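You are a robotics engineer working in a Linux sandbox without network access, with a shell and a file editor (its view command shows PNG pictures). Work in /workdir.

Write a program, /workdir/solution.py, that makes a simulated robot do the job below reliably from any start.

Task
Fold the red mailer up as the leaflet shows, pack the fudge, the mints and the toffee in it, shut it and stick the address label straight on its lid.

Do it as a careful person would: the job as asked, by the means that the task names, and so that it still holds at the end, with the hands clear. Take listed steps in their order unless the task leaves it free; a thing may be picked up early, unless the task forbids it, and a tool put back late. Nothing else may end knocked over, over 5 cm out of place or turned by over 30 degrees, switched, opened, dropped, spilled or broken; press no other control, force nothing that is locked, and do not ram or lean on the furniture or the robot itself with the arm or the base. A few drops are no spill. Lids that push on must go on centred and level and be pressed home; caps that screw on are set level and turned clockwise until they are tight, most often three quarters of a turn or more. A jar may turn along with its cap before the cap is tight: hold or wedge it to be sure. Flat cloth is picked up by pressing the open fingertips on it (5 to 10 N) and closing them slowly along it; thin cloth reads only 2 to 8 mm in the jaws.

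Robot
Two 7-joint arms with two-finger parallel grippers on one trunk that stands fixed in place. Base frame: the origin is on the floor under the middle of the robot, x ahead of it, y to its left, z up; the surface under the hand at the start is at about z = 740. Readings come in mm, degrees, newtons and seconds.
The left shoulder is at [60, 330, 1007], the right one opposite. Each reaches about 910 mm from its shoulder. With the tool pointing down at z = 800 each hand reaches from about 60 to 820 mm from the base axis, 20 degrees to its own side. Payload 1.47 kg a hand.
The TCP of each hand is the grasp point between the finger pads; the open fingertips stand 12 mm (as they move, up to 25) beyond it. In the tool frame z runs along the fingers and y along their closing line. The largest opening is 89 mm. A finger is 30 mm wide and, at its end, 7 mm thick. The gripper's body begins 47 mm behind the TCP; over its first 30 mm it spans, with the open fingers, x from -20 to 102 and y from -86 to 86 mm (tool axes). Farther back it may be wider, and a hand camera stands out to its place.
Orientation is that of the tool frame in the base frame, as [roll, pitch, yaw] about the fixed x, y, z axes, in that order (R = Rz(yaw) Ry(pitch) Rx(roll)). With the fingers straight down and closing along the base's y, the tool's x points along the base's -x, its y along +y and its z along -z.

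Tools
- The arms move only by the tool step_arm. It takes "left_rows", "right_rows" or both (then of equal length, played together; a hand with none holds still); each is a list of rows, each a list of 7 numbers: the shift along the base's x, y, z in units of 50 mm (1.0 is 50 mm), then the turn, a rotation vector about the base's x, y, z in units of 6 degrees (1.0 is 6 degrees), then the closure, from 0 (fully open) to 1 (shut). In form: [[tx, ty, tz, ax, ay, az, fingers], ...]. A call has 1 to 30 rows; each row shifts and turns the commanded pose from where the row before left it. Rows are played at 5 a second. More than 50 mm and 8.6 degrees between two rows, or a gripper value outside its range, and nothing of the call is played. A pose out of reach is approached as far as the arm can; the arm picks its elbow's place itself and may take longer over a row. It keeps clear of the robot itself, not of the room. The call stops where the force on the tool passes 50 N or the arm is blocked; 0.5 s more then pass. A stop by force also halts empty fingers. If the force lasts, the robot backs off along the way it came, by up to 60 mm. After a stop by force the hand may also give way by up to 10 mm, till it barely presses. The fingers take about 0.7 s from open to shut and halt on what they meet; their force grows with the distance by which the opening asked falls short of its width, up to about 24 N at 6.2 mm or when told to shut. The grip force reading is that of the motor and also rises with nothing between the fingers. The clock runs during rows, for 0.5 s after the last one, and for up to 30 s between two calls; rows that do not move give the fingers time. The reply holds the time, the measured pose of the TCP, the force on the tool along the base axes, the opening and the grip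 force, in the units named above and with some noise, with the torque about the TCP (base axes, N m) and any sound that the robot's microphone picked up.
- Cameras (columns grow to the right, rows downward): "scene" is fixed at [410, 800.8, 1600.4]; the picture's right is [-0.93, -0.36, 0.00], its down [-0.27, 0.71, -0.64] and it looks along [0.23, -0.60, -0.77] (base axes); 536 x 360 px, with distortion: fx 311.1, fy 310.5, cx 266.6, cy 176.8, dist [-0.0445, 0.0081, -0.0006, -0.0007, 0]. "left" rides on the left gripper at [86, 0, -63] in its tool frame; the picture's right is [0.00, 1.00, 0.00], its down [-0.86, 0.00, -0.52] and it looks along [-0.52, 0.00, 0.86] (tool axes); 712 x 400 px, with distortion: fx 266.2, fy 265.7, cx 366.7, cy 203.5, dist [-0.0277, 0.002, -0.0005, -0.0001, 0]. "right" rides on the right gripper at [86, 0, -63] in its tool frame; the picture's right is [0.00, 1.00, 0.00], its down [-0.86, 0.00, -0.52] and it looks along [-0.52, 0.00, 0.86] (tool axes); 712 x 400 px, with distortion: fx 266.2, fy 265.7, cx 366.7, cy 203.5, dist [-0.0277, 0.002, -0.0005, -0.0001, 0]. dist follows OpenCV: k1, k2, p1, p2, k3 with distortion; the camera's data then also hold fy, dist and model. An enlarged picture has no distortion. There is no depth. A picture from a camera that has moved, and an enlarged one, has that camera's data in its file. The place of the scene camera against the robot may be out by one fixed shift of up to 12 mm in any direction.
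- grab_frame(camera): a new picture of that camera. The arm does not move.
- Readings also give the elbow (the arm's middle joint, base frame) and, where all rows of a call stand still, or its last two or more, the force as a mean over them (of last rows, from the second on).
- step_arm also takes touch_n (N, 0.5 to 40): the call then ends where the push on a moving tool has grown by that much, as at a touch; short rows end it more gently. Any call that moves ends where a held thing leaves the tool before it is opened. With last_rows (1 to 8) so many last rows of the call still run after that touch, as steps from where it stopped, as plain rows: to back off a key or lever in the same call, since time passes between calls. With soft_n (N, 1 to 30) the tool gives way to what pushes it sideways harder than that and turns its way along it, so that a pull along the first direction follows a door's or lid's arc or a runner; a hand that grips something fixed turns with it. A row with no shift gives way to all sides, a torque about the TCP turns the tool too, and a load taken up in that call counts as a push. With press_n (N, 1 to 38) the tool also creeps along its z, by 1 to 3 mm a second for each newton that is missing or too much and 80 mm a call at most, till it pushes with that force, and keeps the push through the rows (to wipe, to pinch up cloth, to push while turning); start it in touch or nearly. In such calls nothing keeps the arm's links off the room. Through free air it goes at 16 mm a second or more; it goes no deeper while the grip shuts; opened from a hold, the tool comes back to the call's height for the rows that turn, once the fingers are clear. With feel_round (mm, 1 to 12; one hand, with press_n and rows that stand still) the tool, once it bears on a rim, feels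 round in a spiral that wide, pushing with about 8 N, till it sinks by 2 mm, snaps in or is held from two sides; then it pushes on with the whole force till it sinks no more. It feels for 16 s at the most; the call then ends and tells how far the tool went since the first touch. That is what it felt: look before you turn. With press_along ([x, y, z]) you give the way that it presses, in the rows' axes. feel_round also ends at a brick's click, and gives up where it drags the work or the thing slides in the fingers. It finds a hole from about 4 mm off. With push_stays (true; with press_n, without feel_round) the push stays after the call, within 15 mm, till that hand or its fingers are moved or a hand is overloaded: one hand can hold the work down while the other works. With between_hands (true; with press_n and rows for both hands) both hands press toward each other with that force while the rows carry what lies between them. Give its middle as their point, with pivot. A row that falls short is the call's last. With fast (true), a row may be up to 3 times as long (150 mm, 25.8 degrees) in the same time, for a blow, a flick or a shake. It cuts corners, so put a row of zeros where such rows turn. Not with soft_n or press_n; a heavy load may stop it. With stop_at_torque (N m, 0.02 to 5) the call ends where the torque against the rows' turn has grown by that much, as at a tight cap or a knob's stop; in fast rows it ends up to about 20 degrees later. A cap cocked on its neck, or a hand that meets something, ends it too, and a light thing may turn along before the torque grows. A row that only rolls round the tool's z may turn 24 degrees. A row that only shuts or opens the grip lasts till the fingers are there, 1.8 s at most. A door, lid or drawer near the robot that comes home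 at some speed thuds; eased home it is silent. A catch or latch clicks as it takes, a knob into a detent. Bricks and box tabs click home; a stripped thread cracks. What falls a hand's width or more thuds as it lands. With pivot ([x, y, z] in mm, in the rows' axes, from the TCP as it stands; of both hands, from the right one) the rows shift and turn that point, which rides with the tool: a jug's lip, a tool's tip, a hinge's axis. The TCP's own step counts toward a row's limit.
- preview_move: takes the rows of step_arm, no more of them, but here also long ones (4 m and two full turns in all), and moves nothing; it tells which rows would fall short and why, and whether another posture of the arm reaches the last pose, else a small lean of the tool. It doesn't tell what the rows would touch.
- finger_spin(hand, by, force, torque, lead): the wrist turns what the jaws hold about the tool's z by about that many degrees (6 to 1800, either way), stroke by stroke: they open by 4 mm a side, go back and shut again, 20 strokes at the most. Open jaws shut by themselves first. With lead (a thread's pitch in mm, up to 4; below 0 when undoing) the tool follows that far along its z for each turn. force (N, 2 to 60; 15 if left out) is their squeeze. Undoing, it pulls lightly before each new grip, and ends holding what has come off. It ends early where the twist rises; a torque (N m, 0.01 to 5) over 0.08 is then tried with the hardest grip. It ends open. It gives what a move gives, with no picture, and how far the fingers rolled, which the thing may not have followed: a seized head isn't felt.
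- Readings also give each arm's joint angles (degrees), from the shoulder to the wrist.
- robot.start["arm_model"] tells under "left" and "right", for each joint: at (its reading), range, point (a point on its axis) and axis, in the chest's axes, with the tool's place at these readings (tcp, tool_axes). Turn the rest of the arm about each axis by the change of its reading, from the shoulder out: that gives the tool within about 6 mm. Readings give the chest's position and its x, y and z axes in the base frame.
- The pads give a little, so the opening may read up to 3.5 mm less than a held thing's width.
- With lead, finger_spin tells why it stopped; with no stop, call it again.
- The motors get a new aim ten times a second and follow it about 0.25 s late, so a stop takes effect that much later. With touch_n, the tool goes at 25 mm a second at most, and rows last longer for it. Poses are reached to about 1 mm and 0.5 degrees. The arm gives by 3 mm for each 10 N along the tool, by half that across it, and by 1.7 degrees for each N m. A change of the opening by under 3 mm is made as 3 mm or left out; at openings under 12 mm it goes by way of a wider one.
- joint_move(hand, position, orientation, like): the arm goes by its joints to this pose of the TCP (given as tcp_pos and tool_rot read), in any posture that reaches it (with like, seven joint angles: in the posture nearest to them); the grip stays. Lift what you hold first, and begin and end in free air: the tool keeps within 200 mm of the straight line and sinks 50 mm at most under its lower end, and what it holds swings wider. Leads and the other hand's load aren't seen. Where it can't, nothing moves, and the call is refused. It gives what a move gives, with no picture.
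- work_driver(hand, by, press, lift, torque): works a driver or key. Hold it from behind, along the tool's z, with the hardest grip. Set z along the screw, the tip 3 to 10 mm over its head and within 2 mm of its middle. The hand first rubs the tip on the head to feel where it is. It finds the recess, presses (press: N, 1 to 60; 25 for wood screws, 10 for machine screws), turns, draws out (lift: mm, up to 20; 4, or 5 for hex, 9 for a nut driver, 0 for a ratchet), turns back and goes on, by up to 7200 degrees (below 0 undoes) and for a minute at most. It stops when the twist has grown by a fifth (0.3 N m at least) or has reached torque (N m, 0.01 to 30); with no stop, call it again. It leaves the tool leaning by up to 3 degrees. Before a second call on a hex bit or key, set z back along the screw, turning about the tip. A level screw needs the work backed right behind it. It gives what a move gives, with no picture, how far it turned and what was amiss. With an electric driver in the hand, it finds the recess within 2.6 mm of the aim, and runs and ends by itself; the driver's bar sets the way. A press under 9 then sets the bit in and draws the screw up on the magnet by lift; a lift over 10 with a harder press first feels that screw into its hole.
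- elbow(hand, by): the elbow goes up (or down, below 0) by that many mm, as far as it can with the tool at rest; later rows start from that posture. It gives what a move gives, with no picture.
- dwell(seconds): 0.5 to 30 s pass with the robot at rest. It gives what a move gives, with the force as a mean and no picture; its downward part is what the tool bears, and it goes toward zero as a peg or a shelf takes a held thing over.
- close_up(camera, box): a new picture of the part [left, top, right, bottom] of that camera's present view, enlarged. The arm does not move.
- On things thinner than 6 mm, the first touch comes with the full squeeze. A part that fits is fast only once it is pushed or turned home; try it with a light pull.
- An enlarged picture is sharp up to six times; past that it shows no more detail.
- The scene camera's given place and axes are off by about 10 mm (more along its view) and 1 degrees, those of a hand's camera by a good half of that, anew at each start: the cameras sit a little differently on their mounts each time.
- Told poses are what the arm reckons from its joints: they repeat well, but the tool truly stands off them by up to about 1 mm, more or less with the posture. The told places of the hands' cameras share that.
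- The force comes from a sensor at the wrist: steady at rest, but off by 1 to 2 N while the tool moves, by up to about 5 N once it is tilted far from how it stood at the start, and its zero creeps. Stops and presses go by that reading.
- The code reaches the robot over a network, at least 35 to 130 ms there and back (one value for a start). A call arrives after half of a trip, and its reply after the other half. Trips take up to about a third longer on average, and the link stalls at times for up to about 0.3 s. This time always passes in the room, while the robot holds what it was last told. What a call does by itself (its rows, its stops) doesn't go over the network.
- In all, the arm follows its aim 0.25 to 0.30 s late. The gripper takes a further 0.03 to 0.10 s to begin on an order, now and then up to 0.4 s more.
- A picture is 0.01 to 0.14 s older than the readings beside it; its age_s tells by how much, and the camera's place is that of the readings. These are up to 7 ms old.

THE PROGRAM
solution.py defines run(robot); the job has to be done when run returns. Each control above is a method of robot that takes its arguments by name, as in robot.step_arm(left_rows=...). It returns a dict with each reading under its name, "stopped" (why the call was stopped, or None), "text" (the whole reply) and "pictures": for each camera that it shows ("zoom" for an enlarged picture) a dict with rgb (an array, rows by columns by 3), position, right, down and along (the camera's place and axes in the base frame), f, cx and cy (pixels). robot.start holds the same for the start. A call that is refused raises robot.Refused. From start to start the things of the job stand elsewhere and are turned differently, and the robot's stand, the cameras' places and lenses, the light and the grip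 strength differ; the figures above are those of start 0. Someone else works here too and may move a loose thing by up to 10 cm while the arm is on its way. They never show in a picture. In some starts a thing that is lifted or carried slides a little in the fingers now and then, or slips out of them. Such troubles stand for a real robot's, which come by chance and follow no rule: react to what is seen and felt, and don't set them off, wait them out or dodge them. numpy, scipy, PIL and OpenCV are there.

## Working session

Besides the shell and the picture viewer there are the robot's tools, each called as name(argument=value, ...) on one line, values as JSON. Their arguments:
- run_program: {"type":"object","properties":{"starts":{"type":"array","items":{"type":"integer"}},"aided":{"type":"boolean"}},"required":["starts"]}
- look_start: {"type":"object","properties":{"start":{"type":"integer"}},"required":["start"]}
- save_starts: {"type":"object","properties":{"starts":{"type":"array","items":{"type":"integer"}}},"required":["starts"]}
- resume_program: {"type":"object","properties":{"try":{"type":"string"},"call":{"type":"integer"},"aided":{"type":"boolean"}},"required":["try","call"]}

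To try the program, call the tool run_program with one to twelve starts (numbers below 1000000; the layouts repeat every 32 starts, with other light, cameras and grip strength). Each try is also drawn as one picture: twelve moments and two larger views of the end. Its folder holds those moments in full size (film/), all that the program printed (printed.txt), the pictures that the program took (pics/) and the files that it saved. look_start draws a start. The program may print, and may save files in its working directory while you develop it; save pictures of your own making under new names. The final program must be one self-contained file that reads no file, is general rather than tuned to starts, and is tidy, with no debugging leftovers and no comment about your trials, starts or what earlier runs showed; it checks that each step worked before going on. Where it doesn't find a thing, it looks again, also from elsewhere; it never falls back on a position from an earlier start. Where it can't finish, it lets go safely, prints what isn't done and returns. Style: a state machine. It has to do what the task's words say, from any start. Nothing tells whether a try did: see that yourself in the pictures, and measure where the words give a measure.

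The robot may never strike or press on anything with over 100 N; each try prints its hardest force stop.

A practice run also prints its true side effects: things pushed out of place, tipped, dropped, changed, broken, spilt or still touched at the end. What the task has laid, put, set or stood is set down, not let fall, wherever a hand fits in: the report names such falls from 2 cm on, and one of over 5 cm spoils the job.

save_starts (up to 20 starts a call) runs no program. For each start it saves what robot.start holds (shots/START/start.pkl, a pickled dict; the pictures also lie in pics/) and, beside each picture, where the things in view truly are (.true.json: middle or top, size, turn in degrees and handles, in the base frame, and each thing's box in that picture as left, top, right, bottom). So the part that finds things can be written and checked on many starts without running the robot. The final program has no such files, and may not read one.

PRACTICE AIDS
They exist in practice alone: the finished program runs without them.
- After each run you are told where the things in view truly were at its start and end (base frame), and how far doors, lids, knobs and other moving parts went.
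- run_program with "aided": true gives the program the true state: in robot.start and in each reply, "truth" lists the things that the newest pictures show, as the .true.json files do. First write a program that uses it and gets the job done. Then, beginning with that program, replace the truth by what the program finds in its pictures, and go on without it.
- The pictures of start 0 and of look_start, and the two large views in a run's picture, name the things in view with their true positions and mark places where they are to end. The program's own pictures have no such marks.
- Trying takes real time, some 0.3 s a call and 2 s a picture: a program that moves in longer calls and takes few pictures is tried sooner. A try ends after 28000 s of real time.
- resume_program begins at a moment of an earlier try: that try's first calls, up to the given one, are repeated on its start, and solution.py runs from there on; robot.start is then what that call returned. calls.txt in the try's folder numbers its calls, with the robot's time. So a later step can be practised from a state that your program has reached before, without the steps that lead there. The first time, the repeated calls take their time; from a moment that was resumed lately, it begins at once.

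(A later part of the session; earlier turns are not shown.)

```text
truly, at the end (base frame, mm): red mailer middle [479.0, 6.0, 741.0], turned -92.0 degrees; fudge middle [477.0, 43.0, 752.0], turned -2.0 degrees; red mailer inside top [483.0, 6.0, 743.0], turned -92.0 degrees; mints middle [439.0, 373.0, 749.0], turned 116.0 degrees; toffee middle [531.0, -401.0, 749.0], turned 136.0 degrees; address label middle [699.0, -251.0, 810.0], turned -123.0 degrees; red mailer right lid wing middle [535.0, -110.0, 858.0], turned to 0.5 degrees (shut 90.0, open 0.0); red mailer left lid wing middle [544.0, 117.0, 858.0], turned to 0.7 degrees (shut 90.0, open 0.0); red mailer left wall top middle [482.0, 106.0, 800.0], turned to 85.0 degrees (shut 90.0, open 0.0); red mailer right wall top middle [475.0, -94.0, 800.0], turned to 88.8 degrees (shut 90.0, open 0.0); red mailer tuck flap middle [554.0, 3.0, 936.0], turned to -27.9 degrees (shut 90.0, open 0.0); red mailer left outer wall middle [483.0, 109.0, 771.0], turned to 89.5 degrees (shut 90.0, open 0.0); red mailer right front ear middle [442.0, -93.0, 769.0], turned to 89.5 degrees (shut 90.0, open 0.0); red mailer left inner wall middle [482.0, 102.0, 772.0], turned to 94.3 degrees (shut 90.0, open 0.0); red mailer right outer wall middle [474.0, -98.0, 771.0], turned to 89.5 degrees (shut 90.0, open 0.0); red mailer right inner wall middle [475.0, -90.0, 771.0], turned to 90.5 degrees (shut 90.0, open 0.0)
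truly, parts that move: red mailer right inner wall turns from 90 (shut) to 0 (open) degrees: 0 at the start, 0 to 110 on the way, 90.5 at the end; red mailer right wall top turns from 90 (shut) to 0 (open) degrees: 0 at the start, -0.5 to 94.9 on the way, 88.8 at the end; red mailer right front ear turns from 90 (shut) to 0 (open) degrees: -0 at the start, -76.2 to 172 on the way, 89.5 at the end; red mailer right outer wall turns from 90 (shut) to 0 (open) degrees: -0 at the start, -0.1 to 90.4 on the way, 89.5 at the end; red mailer left front ear turns from 90 (shut) to 0 (open) degrees: -0 at the start, -76.2 to 172 on the way, 89.5 at the end; red mailer left outer wall turns from 90 (shut) to 0 (open) degrees: -0 at the start, -0 to 90.5 on the way, 89.5 at the end; red mailer left wall top turns from 90 (shut) to 0 (open) degrees: 0 at the start, 0 to 87.1 on the way, 85 at the end; red mailer left inner wall turns from 90 (shut) to 0 (open) degrees: 0 at the start, 0 to 119.3 on the way, 94.3 at the end
0 0s survey
9 10s clear_table
9 10s place_blank
     met[99, 97, 98, 98] (454,1,-91) err(1,-0,0)
39 56s lift_lid
     met[89] (452,0,-92) err(1,-1,-0) back=43/44
53 97s crease_back
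     met[92] (443,2,-90) err(0,0,0) back=85/85 Lbe=-15/-15 Rbe=-17/-15
72 149s crease_front
     met[93] (439,2,-87) err(0,-0,-0) front=85/86 Lfe=-37/-36 Rfe=-36/-36
93 204s fold_ears
     met[90] (440,2,-87) err(0,0,-0) Rfe=89/91 Rbe=90/86
116 268s fold_ears
     met[87] (441,2,-87) err(0,-0,-0) Lfe=90/90 Lbe=89/88
139 330s fold_side
     met[78] (441,2,-87) err(0,-1,0) Louter=90/90 Ltop=86/86 Linner=94/94
191 440s fold_side
     met[81] (443,2,-87) err(1,0,0) Router=90/90 Rtop=86/89 Rinner=94/90
225 518s pack
pack: the fudge isn't in the mailer
239 547s recover
     met[79] (442,2,-87) err(0,-0,0)
245 560s pack
257 579s pack
pack: a pose is out of reach
260 586s recover
     met[64, 76] (602,6,-92) err(0,0,0) flap=9/-29
268 597s pack
280 618s pack
pack: the fingers have landed on the fudge
286 632s recover
     met[77, 72] (479,6,-92) err(0,-0,-0)
295 648s pack
     met[69] (479,6,-92) err(0,0,-0)
304 670s pack
pack: the fingers haven't got the toffee
313 688s recover
     met[71] (479,6,-92) err(-0,0,-0) flap=2/-28
Not done: pack the sweets, fold the wings, shut the lid, stick on the label
end 320 701.9

start 30: the program ran to its end; ended at 849 s after 397 calls; force stops 0; side effects: none; picture: runs/062_start30/film.png
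truly, at the start (base frame, mm): red mailer middle [443.0, 14.0, 741.0], turned -112.0 degrees; fudge middle [417.0, 311.0, 749.0], turned 126.0 degrees; red mailer inside top [447.0, 13.0, 743.0], turned -112.0 degrees; mints middle [601.0, 295.0, 749.0], turned -102.0 degrees; toffee middle [401.0, -391.0, 749.0], turned 91.0 degrees; address label middle [557.0, -362.0, 810.0], turned -92.0 degrees; red mailer left front ear middle [410.0, 164.0, 741.0], turned to -0.0 degrees (shut 90.0, open 0.0); red mailer left wall top middle [504.0, 167.0, 741.0], turned to 0.0 degrees (shut 90.0, open 0.0); red mailer left inner wall middle [516.0, 197.0, 741.0], turned to 0.0 degrees (shut 90.0, open 0.0); red mailer left outer wall middle [492.0, 137.0, 741.0], turned to -0.0 degrees (shut 90.0, open 0.0); red mailer front wall middle [362.0, 47.0, 741.0], turned to 0.0 degrees (shut 90.0, open 0.0); red mailer right inner wall middle [370.0, -168.0, 741.0], turned to 0.0 degrees (shut 90.0, open 0.0); red mailer right wall top middle [382.0, -139.0, 741.0], turned to 0.0 degrees (shut 90.0, open 0.0); red mailer right back ear middle [477.0, -135.0, 741.0], turned to 0.0 degrees (shut 90.0, open 0.0); red mailer right outer wall middle [394.0, -109.0, 741.0], turned to -0.0 degrees (shut 90.0, open 0.0); red mailer left back ear middle [570.0, 99.0, 741.0], turned to 0.0 degrees (shut 90.0, open 0.0)
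truly, at the end (base frame, mm): address label middle [414.0, -18.0, 799.0], turned -89.0 degrees; red mailer right wall top middle [415.0, -100.0, 800.0], turned to 89.3 degrees (shut 90.0, open 0.0); red mailer left wall top middle [411.0, 100.0, 800.0], turned to 86.5 degrees (shut 90.0, open 0.0); red mailer right outer wall middle [415.0, -103.0, 771.0], turned to 89.5 degrees (shut 90.0, open 0.0); red mailer left outer wall middle [411.0, 104.0, 771.0], turned to 89.5 degrees (shut 90.0, open 0.0); red mailer right lid wing middle [415.0, -92.0, 776.0], turned to 89.2 degrees (shut 90.0, open 0.0); red mailer left lid wing middle [412.0, 92.0, 776.0], turned to 90.0 degrees (shut 90.0, open 0.0); red mailer right inner wall middle [415.0, -96.0, 771.0], turned to 89.9 degrees (shut 90.0, open 0.0); red mailer left inner wall middle [411.0, 96.0, 771.0], turned to 92.7 degrees (shut 90.0, open 0.0); label stand middle [566.0, -362.0, 775.0], turned -92.0 degrees; red mailer lid middle [414.0, 0.0, 797.0], turned to 91.5 degrees (shut 90.0, open 0.0); red mailer front wall middle [354.0, -1.0, 770.0], turned to 89.3 degrees (shut 90.0, open 0.0); red mailer back wall middle [472.0, 1.0, 771.0], turned to 90.8 degrees (shut 90.0, open 0.0)
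truly, parts that move: red mailer left front ear turns from 90 (shut) to 0 (open) degrees: -0 at the start, -76.2 to 172 on the way, 89.5 at the end; red mailer left wall top turns from 90 (shut) to 0 (open) degrees: 0 at the start, 0 to 88 on the way, 86.5 at the end; red mailer left inner wall turns from 90 (shut) to 0 (open) degrees: 0 at the start, 0 to 112.3 on the way, 92.7 at the end; red mailer left outer wall turns from 90 (shut) to 0 (open) degrees: -0 at the start, -0 to 90.5 on the way, 89.5 at the end; red mailer front wall turns from 90 (shut) to 0 (open) degrees: 0 at the start, -5.1 to 160.7 on the way, 89.3 at the end; red mailer right inner wall turns from 90 (shut) to 0 (open) degrees: 0 at the start, 0 to 110.1 on the way, 89.9 at the end; red mailer right wall top turns from 90 (shut) to 0 (open) degrees: 0 at the start, -0.5 to 96.5 on the way, 89.3 at the end; red mailer right back ear turns from 90 (shut) to 0 (open) degrees: 0 at the start, -35.2 to 165.9 on the way, 89.5 at the end
0 0s survey
9 9s clear_table
19 29s clear_table
19 29s place_blank
     met[91, 91, 90, 91, 90] (356,-0,-92) err(0,-1,-0)
58 80s lift_lid
     met[82] (355,1,-91) err(0,-1,-0) back=42/44 lid=2/9
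72 121s crease_back
     met[89] (348,4,-89) err(0,1,0) back=85/152 lid=1/1 Lbe=-16/-15 Rbe=-16/-15
87 158s crease_front
     met[91] (348,3,-91) err(-0,-2,0) front=84/85 back=83/83 Lfe=-36/-36 Rfe=-36/-36
108 210s fold_ears
     met[84, 89] (413,3,-90) err(-0,1,0) Rfe=89/90 Rbe=89/86
136 278s fold_ears
     met[89] (413,0,-90) err(-1,-2,0) Lfe=89/90 Lbe=89/87
159 337s fold_side
     met[88] (415,0,-90) err(0,-2,-0) front=88/90 Louter=90/90 Ltop=86/87 Linner=94/92
210 443s fold_side
     met[92] (418,-0,-89) err(-0,-1,1) back=90/89 Router=90/90 Rtop=86/90 Rinner=94/90
245 519s pack
     met[92] (418,0,-90) err(-0,-1,0)
262 554s pack
     met[92] (418,0,-90) err(-0,-1,0)
281 591s pack
     met[91, 92] (418,0,-90) err(-0,-1,0)
311 654s fold_wing
     met[90] (421,1,-89) err(-0,-0,1) Rwing=75/89
327 694s fold_wing
     met[87] (424,-0,-89) err(-0,-1,-0) Lwing=70/90
343 734s shut_lid
     met[83] (416,-0,-89) err(-1,-1,0) lid=88/91 flap=75/88
363 786s stick_label
     met[70] (416,1,-89) err(3,1,-0)
393 842s check_label
     met[97] (413,-1,-89) err(-0,-1,0)
The mailer is packed, shut and labelled.
end 397 848.7
```

```bash
cd /workdir && sed -n 225,320p runs/062_start28/log.txt | cut -c1-260; ls runs/062_start28/pics | tail -50 | tr '\n' ' '
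```

```text
225 518s grab_ fold_side:1514 watch:1141 look:1130 view:1126 right
226 522s step_ pack:1612 hover:1165 bring:317 |l [-260.  -37.  321.] F[-0. -0.  1.] g88.8
227 527s joint pack:1612 hover:1165 bring:319 repose:327 |l [-261.  -38.  320.] F[-0.  0.  0.] g88.8
228 530s step_ pack:1612 hover:1165 bring:322 |l [-361.  178.  120.] F[0. 0. 0.] g71.5
229 530s grab_ pack:1612 hover:1166 view:1126 left
230 531s step_ pack:1615 pick:1570 |l [-362.  176.   30.] F[-0. -0.  0.] g71.5
231 533s step_ pack:1615 pick:1571 |l [-362.  176.    5.] F[-0.  0.  0.] g71.5
232 534s step_ pack:1615 pick:1573 jaws:294 |l [-361.  175.    5.] F[-0. -0. -1.] g50.0
233 535s step_ pack:1615 pick:1574 jaws:294 |l [-362.  176.    7.] F[-0. -0.  0.] g50.0
234 540s step_ pack:1616 carry:1582 |l [-37.   3. 101.] F[-0.  0. -0.] g50.0
235 541s step_ pack:1616 carry:1587 |l [-37.   2.  74.] F[-0.  0. -1.] g50.0
236 544s step_ pack:1616 carry:1588 |l [-36.   3.   8.] F[-0. -0.  1.] g50.0 q[ 60  19 -20 133  -2  21 -134]
237 546s step_ pack:1616 carry:1595 jaws:294 |l [-36.   3.   7.] F[-0.  0.  1.] g56.5
238 547s step_ pack:1616 carry:1596 |l [-37. -11. 121.] F[-0.  0.  0.] g70.5
239 547s grab_ pack:1617 view:1126 left
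240 549s step_ recover:1333 retreat:1283 |l [-38. -23. 189.] F[-0.  0.  0.] g70.5
241 551s step_ check:1329 watch:1141 look:1129 bring:317 |l [-260.  -38.  319.] F[ 0. -0.  0.] g70.5
242 558s joint check:1329 watch:1141 look:1129 bring:319 repose:327 |l [-260.  -39.  320.] F[-0. -0.  0.] g70.5
243 560s step_ check:1329 watch:1141 look:1129 bring:322 |l [-192.   11.  210.] F[0. 1. 0.] g88.8 |r [187. -11. 210.] F[-1. -1.  0.] g88.8
244 560s grab_ check:1329 watch:1141 look:1130 view:1126 left
245 560s grab_ check:1329 watch:1141 look:1130 view:1126 right
246 562s step_ pack:1604 slide_aside:1266 hover:1165 bring:317 |l [-261.  -37.  320.] F[ 0. -0.  0.] g88.8
247 565s joint pack:1604 slide_aside:1266 hover:1165 bring:319 repose:327 |l [-260.  -37.  319.] F[-0.  0.  0.] g88.8
248 568s step_ pack:1604 slide_aside:1266 hover:1165 bring:322 |l [-37.   3. 111.] F[ 0. -0.  1.] g88.8
249 568s grab_ pack:1604 slide_aside:1266 hover:1166 view:1126 left
250 570s step_ pack:1604 slide_aside:1268 |l [-28.   4.  26.] F[-0.  0.  1.] g0.0
251 571s step_ pack:1604 slide_aside:1269 drag:1214 |l [-29.   4.  23.] F[-0.  0.  1.] g0.0 q[ 27 20 11 124 -6 36 132]
252 572s step_ pack:1604 slide_aside:1269 drag:1216 |l [-29.   4.  23.] F[-1. -1.  4.] g0.0
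253 576s step_ pack:1604 slide_aside:1269 drag:1221 |l [-21. 154.  23.] F[-1. -1.  4.] g0.0
254 577s step_ pack:1604 slide_aside:1269 drag:1224 |l [-20. 154.  23.] F[-2. -1.  4.] g0.0
255 578s step_ pack:1604 slide_aside:1269 drag:1225 |l [-18. 153.  82.] F[-0.  0.  0.] g0.0
256 579s step_ pack:1604 slide_aside:1270 |l [-18. 153. 110.] F[-0. -0.  1.] g88.5
257 579s grab_ pack:1604 slide_aside:1271 view:1126 left
258 584s step_ pack:1612 hover:1165 bring:322 |l [-25. 164. 120.] F[-0.  0.  1.] g72.8
259 584s grab_ pack:1612 hover:1166 view:1126 left
260 586s step_ pack:1612 hover:1168 look_round:1133 look:1129 bring:317 |l [-25. 163. 279.] F[-0.  0.  0.] g72.8 NOTE left hand out of reach, approached as far as the arm can: row 4 (row 4: the arm is stretched; short by 12.0 mm and 0.0 degrees)
261 589s step_ check:1329 watch:1141 look:1129 bring:317 |l [-262.  -38.  320.] F[-0. -0.  0.] g72.8
262 592s joint check:1329 watch:1141 look:1129 bring:319 repose:327 |l [-261.  -37.  321.] F[-0. -0.  1.] g72.8
263 594s step_ check:1329 watch:1141 look:1129 bring:322 |l [-192.   11.  209.] F[0. 1. 0.] g88.5 |r [187. -11. 210.] F[-0. -1.  0.] g88.8
264 594s grab_ check:1329 watch:1141 look:1130 view:1126 left
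265 594s grab_ check:1329 watch:1141 look:1130 view:1126 right
266 597s step_ check:1329 watch:1141 look:1129 bring:322 |l [-209.   -5.  290.] F[-1.  0.  1.] g88.5 |r [211.   6. 290.] F[-0. -0.  0.] g88.8
267 597s grab_ check:1329 watch:1141 look:1130 view:1126 left
268 597s grab_ check:1329 watch:1141 look:1130 view:1126 right
269 600s step_ pack:1604 slide_aside:1266 hover:1165 bring:317 |l [-247. -220.  320.] F[-0. -0.  0.] g88.5
270 603s joint pack:1604 slide_aside:1266 hover:1165 bring:319 repose:327 |l [-248. -219.  320.] F[0. 0. 1.] g88.5
271 606s step_ pack:1604 slide_aside:1266 hover:1165 bring:322 |l [-32.   2. 110.] F[-0. -0.  1.] g88.5
272 606s grab_ pack:1604 slide_aside:1266 hover:1166 view:1126 left
273 608s step_ pack:1604 slide_aside:1268 |l [-32.   4.  27.] F[-0.  0.  0.] g0.0
274 609s step_ pack:1604 slide_aside:1269 drag:1214 |l [-32.   4.  23.] F[-0.  0.  1.] g0.0 q[ 27 39  2 93 -4 46 121]
275 611s step_ pack:1604 slide_aside:1269 drag:1216 |l [-32.   4.  23.] F[-1. -1.  4.] g0.0
276 615s step_ pack:1604 slide_aside:1269 drag:1221 |l [ -28. -146.   23.] F[-0.  1.  4.] g0.0
277 616s step_ pack:1604 slide_aside:1269 drag:1224 |l [ -28. -148.   23.] F[-1.  1.  3.] g0.0
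278 617s step_ pack:1604 slide_aside:1269 drag:1225 |l [ -27. -149.   82.] F[-0. -0.  0.] g0.0
279 618s step_ pack:1604 slide_aside:1270 |l [ -27. -146.  110.] F[-0. -0.  1.] g88.8
280 618s grab_ pack:1604 slide_aside:1271 view:1126 left
281 620s step_ pack:1612 hover:1165 bring:317 |l [-247. -220.  319.] F[-0.  0.  0.] g88.8
282 626s joint pack:1612 hover:1165 bring:319 repose:327 |l [-247. -220.  320.] F[-0.  0.  0.] g88.8
283 629s step_ pack:1612 hover:1165 bring:322 |l [ -28. -125.  120.] F[-0.  0.  1.] g72.0
284 629s grab_ pack:1612 hover:1166 view:1126 left
285 631s step_ pack:1615 pick:1570 |l [ -34. -123.   30.] F[-0.  0.  0.] g72.0
286 632s step_ pack:1615 pick:1571 |l [ -33. -122.   14.] F[0. 0. 1.] g72.0 q[ 53  23 -17 128  1  22 -145]
287 634s step_ recover:1333 retreat:1283 |l [ -34. -135.   83.] F[-0.  0.  0.] g72.0
288 636s step_ check:1329 watch:1141 look:1129 bring:317 |l [-248. -220.  320.] F[ 0. -0.  0.] g72.0
289 643s joint check:1329 watch:1141 look:1129 bring:319 repose:327 |l [-248. -220.  320.] F[ 0. -0.  0.] g72.0
290 645s step_ check:1329 watch:1141 look:1129 bring:322 |l [-189.   -6.  209.] F[0. 1. 0.] g88.8 |r [191.   6. 210.] F[-0. -1. -0.] g88.8
291 645s grab_ check:1329 watch:1141 look:1130 view:1126 left
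292 645s grab_ check:1329 watch:1141 look:1130 view:1126 right
293 648s step_ check:1329 watch:1141 look:1129 bring:322 |l [-208.   -9.  291.] F[-0. -1.  1.] g88.8 |r [211.   9. 290.] F[ 0. -1.  1.] g88.8
294 648s grab_ check:1329 watch:1141 look:1130 view:1126 left
295 648s grab_ check:1329 watch:1141 look:1130 view:1126 right
296 650s step_ pack:1612 hover:1165 bring:317 |l [-252.  -99.  320.] F[-0. -0.  1.] g88.8
297 656s joint pack:1612 hover:1165 bring:319 repose:327 |l [-250.  -99.  321.] F[-0.  0.  0.] g88.8
298 659s step_ pack:1612 hover:1165 bring:322 |l [-38.   0. 120.] F[ 0. -0.  1.] g72.0
299 659s grab_ pack:1612 hover:1166 view:1126 left
300 662s step_ check:1329 watch:1141 look:1129 bring:317 |l [-251. -100.  320.] F[ 0. -0.  1.] g72.0
301 668s joint check:1329 watch:1141 look:1129 bring:319 repose:327 |l [-251.  -99.  320.] F[-0. -0.  0.] g72.0
302 670s step_ check:1329 watch:1141 look:1129 bring:322 |l [-188.   -7.  210.] F[0. 1. 0.] g88.8 |r [191.   8. 210.] F[-0. -0.  0.] g88.8
303 670s grab_ check:1329 watch:1141 look:1130 view:1126 left
304 670s grab_ check:1329 watch:1141 look:1130 view:1126 right
305 672s step_ pack:1612 hover:1165 bring:317 |r [270. -78. 320.] F[ 0. -0.  0.] g88.8
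306 678s joint pack:1612 hover:1165 bring:319 repose:327 |r [269. -78. 320.] F[ 0. -0.  0.] g88.8
307 680s step_ pack:1612 hover:1165 bring:322 |r [320.  95. 120.] F[-0. -0.  0.] g70.5
308 680s grab_ pack:1612 hover:1166 view:1126 right
309 682s step_ pack:1615 pick:1570 |r [321.  96.  30.] F[-0. -1.  0.] g70.5
310 685s step_ pack:1615 pick:1571 |r [322.  97.   6.] F[-0. -0.  0.] g70.5
311 686s step_ pack:1615 pick:1573 jaws:294 |r [322.  96.   6.] F[ 0. -0.  0.] g48.5
312 687s step_ pack:1615 pick:1574 jaws:294 |r [322.  97.   6.] F[ 0. -0.  0.] g0.0
313 688s step_ pack:1615 pick:1576 jaws:294 |r [322.  97.   6.] F[ 0. -0.  1.] g70.0
314 690s step_ recover:1333 retreat:1283 |r [313.  89.  75.] F[-0. -0.  0.] g70.0
315 692s step_ check:1329 watch:1141 look:1129 bring:317 |r [270. -79. 320.] F[-0. -1.  1.] g70.0
316 697s joint check:1329 watch:1141 look:1129 bring:319 repose:327 |r [270. -78. 320.] F[ 0. -0.  0.] g70.0
317 699s step_ check:1329 watch:1141 look:1129 bring:322 |l [-188.   -8.  210.] F[0. 0. 1.] g88.8 |r [191.   8. 210.] F[-1.  0. -0.] g88.8
318 699s grab_ check:1329 watch:1141 look:1130 view:1126 left
319 699s grab_ check:1329 watch:1141 look:1130 view:1126 right
320 702s step_ finish:1339 bring:322 |l [-270.  -90.  320.] F[-1. -1.  1.] g88.8 |r [289. -68. 321.] F[ 1. -1.  1.] g88.8
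267_right.json 267_right.png 271_left.json 271_left.png 282_left.json 282_left.png 287_left.json 287_left.png 288_right.json 288_right.png 292_left.json 292_left.png 301_left.json 301_left.png 303_left.json 303_left.png 308_left.json 308_left.png 309_right.json 309_right.png 311_left.json 311_left.png 312_right.json 312_right.png 317_left.json 317_left.png 325_left.json 325_left.png 329_left.json 329_left.png 337_left.json 337_left.png 338_right.json 338_right.png 340_left.json 340_left.png 341_right.json 341_right.png 345_left.json 345_left.png 350_left.json 350_left.png 351_right.json 351_right.png 355_right.json 355_right.png 365_left.json 365_left.png 366_right.json 366_right.png 
```

```bash
cd /workdir && sed -n 357,392p runs/062_start14/log.txt | cut -c1-260; echo; sed -n 327,347p runs/062_start26/log.txt | cut -c1-260; cat src/e_paths.py
```

```text
357 799s grab_ check:1329 watch:1141 look:1130 view:1126 right
358 803s step_ shut_lid:1641 start:1204 bring:322 |l [-191.  100.  120.] F[-0.  0. -0.] g49.5
359 805s step_ shut_lid:1641 start:1206 |l [-9. 78. 37.] F[-0.  0. -0.] g49.5
360 808s step_ shut_lid:1643 crease_flap:1655 grip:1239 start:1204 bring:322 |r [ 35.  59. 255.] F[-1.  1. -0.] g50.5
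361 811s step_ shut_lid:1643 crease_flap:1655 grip:1240 |r [ 11.  59. 183.] F[-1.  0.  0.] g50.5
362 813s step_ shut_lid:1643 crease_flap:1655 grip:1242 |r [ 11.  59. 182.] F[-0.  0.  2.] g2.6
363 816s step_ shut_lid:1643 crease_flap:1656 |r [ 10.  56. 182.] F[-1.  0. -0.] g3.3
364 817s step_ shut_lid:1643 crease_flap:1657 jaws:294 |r [ 10.  56. 183.] F[-1.  1. -0.] g39.9
365 818s step_ shut_lid:1643 crease_flap:1658 |r [ 31.  38. 243.] F[-1.  0. -0.] g39.9
366 820s step_ shut_lid:1643 crease_flap:1659 start:1204 bring:317 |r [257.  -8. 320.] F[-1.  0.  0.] g39.9
367 823s joint shut_lid:1643 crease_flap:1659 start:1204 bring:319 repose:327 |r [257.  -8. 320.] F[-1.  1.  0.] g39.9
368 826s step_ shut_lid:1643 crease_flap:1659 start:1204 bring:322 |r [ -0.  56. 244.] F[-1.  1. -0.] g0.0
369 830s step_ shut_lid:1643 crease_flap:1660 |r [ -0.  12. 181.] F[-0. -1.  4.] g0.0
370 834s step_ shut_lid:1643 crease_flap:1661 |r [  1.  32. 180.] F[ 0. -0.  3.] g44.6
371 841s step_ shut_lid:1647 |r [  0. -54.  76.] F[-2.  3.  3.] g61.1
372 843s step_ shut_lid:1648 |r [ -2. -52.  63.] F[ 0. -1.  4.] g63.7 q[ 95 10 -46 135 13 38 130]
373 844s step_ shut_lid:1649 lift:1209 |r [ -2. -51. 120.] F[-1.  0. -0.] g60.1 q[ 97  0 -48 132  1 47 139] NOTE stopped in row 2 (right hand): the held thing left the tool; the commanded pose is now the measured one
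374 845s step_ shut_lid:1649 lift:1209 |r [ -2. -51. 120.] F[-1.  0. -0.] g59.7
375 847s step_ shut_lid:1650 |l [-190.  100.  121.] F[-0. -0. -0.] g49.5
376 851s step_ check:1329 watch:1141 look:1129 bring:322 |l [-189.   -3.  210.] F[ 0. -0. -1.] g88.8 |r [191.   3. 210.] F[-0.  0. -0.] g88.8
377 851s grab_ check:1329 watch:1141 look:1130 view:1126 left
378 851s grab_ check:1329 watch:1141 look:1130 view:1126 right
379 856s step_ shut_lid:1641 start:1204 bring:322 |l [-190.  101.  120.] F[ 0.  0. -0.] g49.5
380 858s step_ shut_lid:1641 start:1206 |l [-9. 79. 36.] F[-0.  0. -0.] g49.5
381 861s step_ shut_lid:1646 start:1204 bring:322 |r [ -0. -36. 115.] F[-0.  1. -0.] g38.0
382 862s step_ shut_lid:1646 start:1206 |r [ -0. -36.  81.] F[-0. -1.  1.] g38.3
383 865s step_ shut_lid:1647 |r [ -1. -54.  77.] F[1. 3. 3.] g61.1
384 867s step_ shut_lid:1648 |r [ -2. -50.  73.] F[ 0. -0.  2.] g61.1 q[ 82  4 -31 138  2 38 141]
385 868s step_ shut_lid:1649 lift:1209 |r [ -2. -49. 133.] F[-1.  1.  0.] g60.4
386 870s step_ shut_lid:1650 |l [-190.  100.  120.] F[ 0.  0. -1.] g49.5
387 873s step_ check:1329 watch:1141 look:1129 bring:322 |l [-189.   -5.  210.] F[ 0. -0. -0.] g88.8 |r [191.   5. 209.] F[-0.  1. -0.] g88.4
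388 873s grab_ check:1329 watch:1141 look:1130 view:1126 left
389 873s grab_ check:1329 watch:1141 look:1130 view:1126 right
390 878s step_ shut_lid:1641 start:1204 bring:322 |r [190.  99. 120.] F[-0.  1.  0.] g49.5
391 880s step_ shut_lid:1641 start:1206 |r [10. 79. 36.] F[-1.  1. -0.] g49.5
392 883s step_ shut_lid:1646 start:1204 bring:322 |l [ -0. -36. 113.] F[-0. -0. -1.] g38.3

327 714s grab_ check:1329 watch:1141 look:1130 view:1126 right
328 718s step_ shut_lid:1641 start:1204 bring:322 |l [-190.  100.  120.] F[ 0.  0. -0.] g49.6
329 720s step_ shut_lid:1641 start:1206 |l [-11.  79.  36.] F[-0.  0. -0.] g49.6
330 722s step_ shut_lid:1643 crease_flap:1655 grip:1239 start:1204 bring:322 |r [ 35.  59. 255.] F[-0. -0. -1.] g50.4
331 726s step_ shut_lid:1643 crease_flap:1655 grip:1240 |r [ 11.  59. 183.] F[-1. -0. -1.] g50.4
332 728s step_ shut_lid:1643 crease_flap:1655 grip:1242 |r [ 11.  59. 182.] F[-1. -1.  1.] g2.9
333 731s step_ shut_lid:1643 crease_flap:1656 |r [ 11.  56. 182.] F[-1. -1. -1.] g2.9
334 734s step_ shut_lid:1643 crease_flap:1657 jaws:294 |r [ 11.  57. 182.] F[-1. -0. -1.] g40.0
335 734s step_ shut_lid:1643 crease_flap:1658 |r [ 31.  38. 243.] F[-0. -0. -1.] g40.0
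336 737s step_ shut_lid:1643 crease_flap:1659 start:1204 bring:317 |r [255. -16. 321.] F[-1.  0. -1.] g40.0
337 739s joint shut_lid:1643 crease_flap:1659 start:1204 bring:319 repose:327 |r [255. -15. 320.] F[-1. -0. -1.] g40.0
338 742s step_ shut_lid:1643 crease_flap:1659 start:1204 bring:322 |r [ -0.  56. 245.] F[-1. -0. -1.] g0.0
339 746s step_ shut_lid:1643 crease_flap:1660 |r [ -0.  13. 180.] F[ 0. -1.  3.] g0.0
340 751s step_ shut_lid:1643 crease_flap:1661 |r [ -1.  32. 180.] F[-0. -1.  3.] g44.9
341 757s step_ shut_lid:1647 |r [ -1. -54.  74.] F[-0.  1.  2.] g60.0
342 759s step_ shut_lid:1648 |r [ -1. -51.  56.] F[1. 3. 9.] g61.2
343 760s step_ shut_lid:1649 lift:1209 |r [ -0. -54. 112.] F[-1. -0. -1.] g59.5
344 762s step_ shut_lid:1650 |l [-191.  100.  120.] F[ 1. -0. -1.] g49.6
345 766s step_ check:1329 watch:1141 look:1129 bring:322 |l [-191.    4.  208.] F[ 0. -0.  0.] g86.4 |r [188.  -4. 209.] F[-1. -0. -1.] g87.1
346 766s grab_ check:1329 watch:1141 look:1130 view:1126 left
347 766s grab_ check:1329 watch:1141 look:1130 view:1126 right
# ------------------------------------------------------------------ hand paths, in the mailer's frame

SURVEY = [at(230, 380, 340, tool(-90, 0, -10), OPEN), at(230, 450, 320, tool(180), OPEN),
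          at(200, 520, 300, tool(90), OPEN)]
SEARCH = [at(330, 600, 330, tool(-90, 0, -25), OPEN), at(380, 430, 340, tool(90), OPEN)]
REST = at(280, 400, 320, tool(0), OPEN)
WATCH = at(190, 0, 210, tool(0, 20), OPEN)
WATCH_HIGH = at(210, 0, 290, tool(0, 25), OPEN)
OVERHANG = -70.0
DRAGGER = at(90, 0, 10, tool(0, 8))
FINGER = np.array([[i * x, j * y, z] for x, y, z in [(15, 6.5, 0), (15, 6.5, -25), (9, 13, -8.5), (9, 13, -25)]
                   for i in (1, -1) for j in (1, -1)])


def against(point, normal, axes):
    """Shut fingers that just touch the card whose middle plane has this point and outward normal."""
    normal = np.array(normal, float)
    return Pose(point + normal * (CARD / 2 - (FINGER @ axes.T @ normal).min()), axes, 0.0)


def seesaw(edge, tilt):
    """Open fingers astride the table's edge; tilting them down on the overhang lifts the lid."""
    return swung(at(40, edge + 7, 0, tool(180), OPEN), np.array([0, edge - 8, 0]), turn(x=tilt))


LIFTER = tool(90, 45)
UNDER_LID = [at(150, 215, 170, LIFTER), at(120, 222, 108, LIFTER), at(70, 222, 62, LIFTER)]
LID_ARC = [at(70, v, z, LIFTER) for v, z in
           ((196, 114), (156, 142), (108, 157), (68, 160), (34, 155), (8, 148), (-17, 138))]
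BESIDE_LID = at(175, 196, 114, LIFTER)
ON_SIDE_PANEL = [at(190, 0, 70, tool(-90, 25)), at(190, 0, 10, tool(-90, 25))]
ON_FLOOR = [at(u, v, z, tool(-90, 15, -10)) for u, v, z in ((60, -15, 90), (45, -5, 20), (45, 21, 11))]


def on_wall(end, angle, radius):
    """The point of the outer face of the front (end -1) or back (end 1) wall, folded by this angle."""
    return np.array([0, end * (59 + radius * cosd(angle) + 1.4 * sind(angle)),
                     1.4 + radius * sind(angle) - 1.4 * cosd(angle)])


def overfold(end, angle, radius=50):
    """Fingertips on a wall that is folded past upright; beyond 160 degrees they go straight down."""
    u, behind, camera = (40, 13.5, 90) if end > 0 else (45, 5, 0)
    tip = on_wall(end, min(angle, 160), radius) + [u, end * behind, 1 - 0.85 * max(0, angle - 160)]
    return Pose(tip, tool(camera), 0.0)


def overfold_angle(end, tip):
    """How far a wall is folded when the fingertips on it are here."""
    return 180 - math.degrees(math.atan2(tip[2] - 3.9, 59 - end * tip[1] + (13.5 if end > 0 else 5)))


BACK_WALL_DOWN = LID_ARC + [at(40, 47, 46, tool(90))]
BACK_WALL_FREE = [overfold(1, angle, 54) for angle in (150, 135, 120, 105)] + [
    at(u, v, z, tool(90)) for u, v, z in ((60, 110, 60), (120, 125, 130), (200, 110, 150))]


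def on_front(angle, radius, past, squeeze):
    """Shut fingers that reach `past` beyond a point of the front wall; they straighten as the wall rises."""
    lean, camera = ramp(angle, [65, 100], [25, 0]), ramp(angle, [70, 120], [90, 0])
    along, ahead = np.array([0, -sind(lean), cosd(lean)]), np.array([0, cosd(lean), sind(lean)])
    thickness = 15 * sind(camera) + 6.5 * cosd(camera)
    return Pose(on_wall(-1, angle, radius) + [45, 0, 0] - past * along - (thickness - squeeze) * ahead,
                tool(camera, 0, -lean), 0.0)


TO_FRONT = [shifted(on_front(0, 58, 15, -10), 30, -15, 100), on_front(0, 58, 15, -10)]
SCOOP = [on_front(angle, 58, 15, ramp(angle, [0, 4, 25, 45], [4, 7, 7, 4]))
         for angle in (0, 4, 8, 12, 20, 30, 40, 50, 60)]
FRONT_WALL_UP = [on_front(angle, ramp(angle, [65, 110], [43, 50]), 0, 0) for angle in range(70, 131, 10)]
FRONT_WALL_FREE = [overfold(-1, angle) for angle in (150, 135, 120, 105, 90)] + [
    at(45, -90, 60, tool(0)), at(90, -90, 120, tool(0))]
ASTRIDE_FRONT = [at(80, -63, 110, tool(0, 20), 36), at(50, -61, 21, tool(0, 20), 36)]
GRIP_FRONT = at(50, -59, 20, tool(0, 20))


def on_ear(end, angle):
    """Shut fingers behind the front (end -1) or back (end 1) ear, folded by this angle."""
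    if end > 0:
        axes = tool(-90, ramp(angle, [40, 90, 130, 170], [52, 32, 16, 8]),
                    ramp(angle, [60, 100, 170], [-10, -15, -23]))
        radius, z = ramp(angle, [0, 60, 120], [42, 36, 34]), ramp(angle, [40, 110], [13, 15])
    else:
        axes, radius, z = tool(-90, ramp(angle, [60, 130], [20, 10])), 36, 12
    c, s = cosd(angle), sind(angle)
    return against([99.8 + radius * c, end * (60 - radius * s), z], [s, end * c, 0], axes)


def ear_fold(end):
    """The way to an ear, its fold far past square so that it stays square, and the way off it."""
    first, last = on_ear(end, -55 if end > 0 else -62), on_ear(end, 80)
    approach = [shifted(first, 45, 5, 110), shifted(first, 20, 5, 15)] if end > 0 else [shifted(first, 20, 0, 75)]
    return (approach + [first], [on_ear(end, angle) for angle in (*range(-30, 170, 15), 176)],
            [on_ear(end, angle) for angle in (160, 140, 120, 100, 80)]
            + [shifted(last, 25, 0, 10), shifted(last, 45, -30 if end > 0 else 0, 85)])


def wing_fold():
    """The same for a wing of the upright lid."""
    def on_wing(angle):
        return shifted(on_ear(1, angle), -8.3, -1, 105)

    first, last = on_wing(-35), on_wing(75)
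    return ([shifted(first, 45, 5, 20), first],
            [on_wing(angle) for angle in (*range(-20, 170, 15), 176)],
            [on_wing(angle) for angle in (160, 140, 120, 100, 75)] + [shifted(last, 25), shifted(last, 60, -20, 20)])


BEHIND_LID = [at(u, v, z, tool(-90, 45)) for u, v, z in ((190, 120, 135), (85, 120, 115), (85, 63, 115))]


def under_side(angle):
    """Shut fingers under the far end of a side panel that is raised by this angle."""
    c, s = cosd(angle), sind(angle)
    below = ramp(angle, [45, 90], [9, 12])
    return at(103.2 + 106 * c + below * s, -15, 1.4 + 106 * s - below * c, tool(-90, ramp(angle, [45, 90], [45, 8])))


def roll(inner, z, outer=None, lean=6):
    """Open fingers astride a side wall, with their faces at these u."""
    outer = outer or inner + 62
    return at((inner + outer) / 2, lean - 18, z, tool(-90, 0, -lean), outer - inner)


def side_again(outer):
    """A side wall that has sprung back half curled is taken between the jaws and stood up again."""
    astride = at(84, -12, 50, tool(-90, 10, -6), 52)
    way = [swung(astride, np.array([103.2, 0, 1.4]), turn(y=lean)) for lean in np.linspace(min(45, 90 - outer), 0, 5)]
    return [shifted(way[0], *(-55 * way[0].axes[:, 2]))] + way


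TO_SIDE = [shifted(under_side(10), 50, 0, 50), shifted(under_side(10), 35, 0, -1)]
UNDER_SIDE = [shifted(under_side(10), z=-1), under_side(15), under_side(25)]
SIDE_UP = [under_side(angle) for angle in (35, 45, 55, 65, 75, 85, 90)] + [roll(112, 106)]
SIDE_OVER = [roll(u, z) for u, z in ((100, 105), (85, 101), (72, 92), (62, 80), (57, 66), (56, 50))]
SIDE_IN = [roll(inner, z, outer, 10) for inner, z, outer in (
    (61, 38, 116), (67, 29, 113), (74, 22, 111), (83, 15, 109), (92, 10, 107.5), (99.8, 10, 99.8))]
PALM_ON_SIDE = at(99.8, 22, 33, tool(-90, 0, -40), 13)
OFF_SIDE = [shifted(PALM_ON_SIDE, gap=26), shifted(PALM_ON_SIDE, 0, -42, 47, 26),
            at(110, -40, 130, tool(-90, 0, -10), 26)]

PACKER = tool(-90, 0, -10)
BESIDE_BOX = at(220, -25, 100, PACKER)
SPREAD = [at(0, 3, z, PACKER, gap)
          for z, gap in ((90, 0), (15, 0), (15, 14), (9, 30), (9, 46), (9, 62), (9, 50), (100, 50))]
ASTRIDE_FLAP = [at(35, 59, 255, tool(0, 20), 50), at(10, 59, 183, tool(0, 20), 50)]
BACKSTOP = [at(u, v, z, tool(90, 42, 25), 50) for u, v, z in ((190, 100, 120), (50, 100, 45), (10, 79, 36))]


def flap_crease(lid):
    return np.array([0, 59 - 114.3 * sind(lid), 59.7 + 114.3 * cosd(lid)])


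def kink(lid, flap, down=2):
    """The pinched flap, turned about its crease."""
    rotation = turn(x=lid + flap)
    return Pose(flap_crease(lid) + rotation @ [10, 0, 9] - [0, 0, down], rotation @ tool(0, 20), 0.0)


def on_flap(flap):
    """Shut fingers on the edge of the upright lid's flap."""
    return Pose(flap_crease(0) + turn(x=flap) @ [0, CARD / 2, 51.4] + [0, 4.4, -0.9], tool(90, 10), 0.0)


def astride_corner(lid, flap, lean=0.0, gap=44):
    """Open fingers over the flap's crease: one bends the flap in while the other pushes the lid down."""
    radius = (gap * cosd(lid - lean) - CARD / 2 * (1 - cosd(flap))) / sind(flap)
    front = flap_crease(lid) + turn(x=lid + flap) @ [0, CARD / 2, radius]
    return Pose(front + turn(x=lean) @ [0, gap / 2, 0], tool(0, 0, -lean), gap)


def tuck(lid):
    """From this angle of the lid on, the flap is led down behind the front wall."""
    return [astride_corner(*setting) for setting in (
        (15, 92, 0), (30, 100, 4), (45, 110, 8), (55, 118, 12), (63, 118, 12), (70, 110, 12), (79, 101, 12))
        if setting[0] > min(lid, 50)] + [at(0, -55, 74, tool(0), 60)]


KINK = [kink(-3, 12), kink(-6, 24), kink(-6, 36), kink(0, 18, 0)]
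FLAP_DOWN = [shifted(on_flap(10), z=20)] + [on_flap(flap) for flap in (10, 20, 30, 45, 60, 75, 85)]
FLAP_HELD = [shifted(astride_corner(3, 82), v=-15, gap=0), astride_corner(3, 82)]
ON_LID = at(0, -55, 52, tool(0), 60)
LID_TOP, LABEL_SPOT = 59.5, 20.0
OVER_LABEL = at(0, -10, 190, tool(-90, 0, -20), OPEN)
SMOOTHER = tool(90, 25, 10)


def label_pick(axes):
    """In the label's frame: the open jaws go round its free end and shut so that it bends at its first fold."""
    fold = np.array([0, -15.3, LABEL_HEIGHT])
    pinch = fold + 15 * np.array([0, -cosd(45), sind(45)])
    return [at(0, -75, 130, axes, 26), at(0, -65, LABEL_HEIGHT + 0.5, axes, 26),
            at(0, -33, LABEL_HEIGHT + 0.5, axes, 26), Pose(pinch, axes, 0.0)]


def label_lay(axes, side):
    """The hanging label meets the lid with its far end and is laid down towards the front."""
    return [at(LABEL_SPOT * side, v, LID_TOP + z, axes) for v, z in
            ((-7, 90), (-7, 64), (-13, 52), (-22, 38), (-29, 24), (-33, 14))]
```

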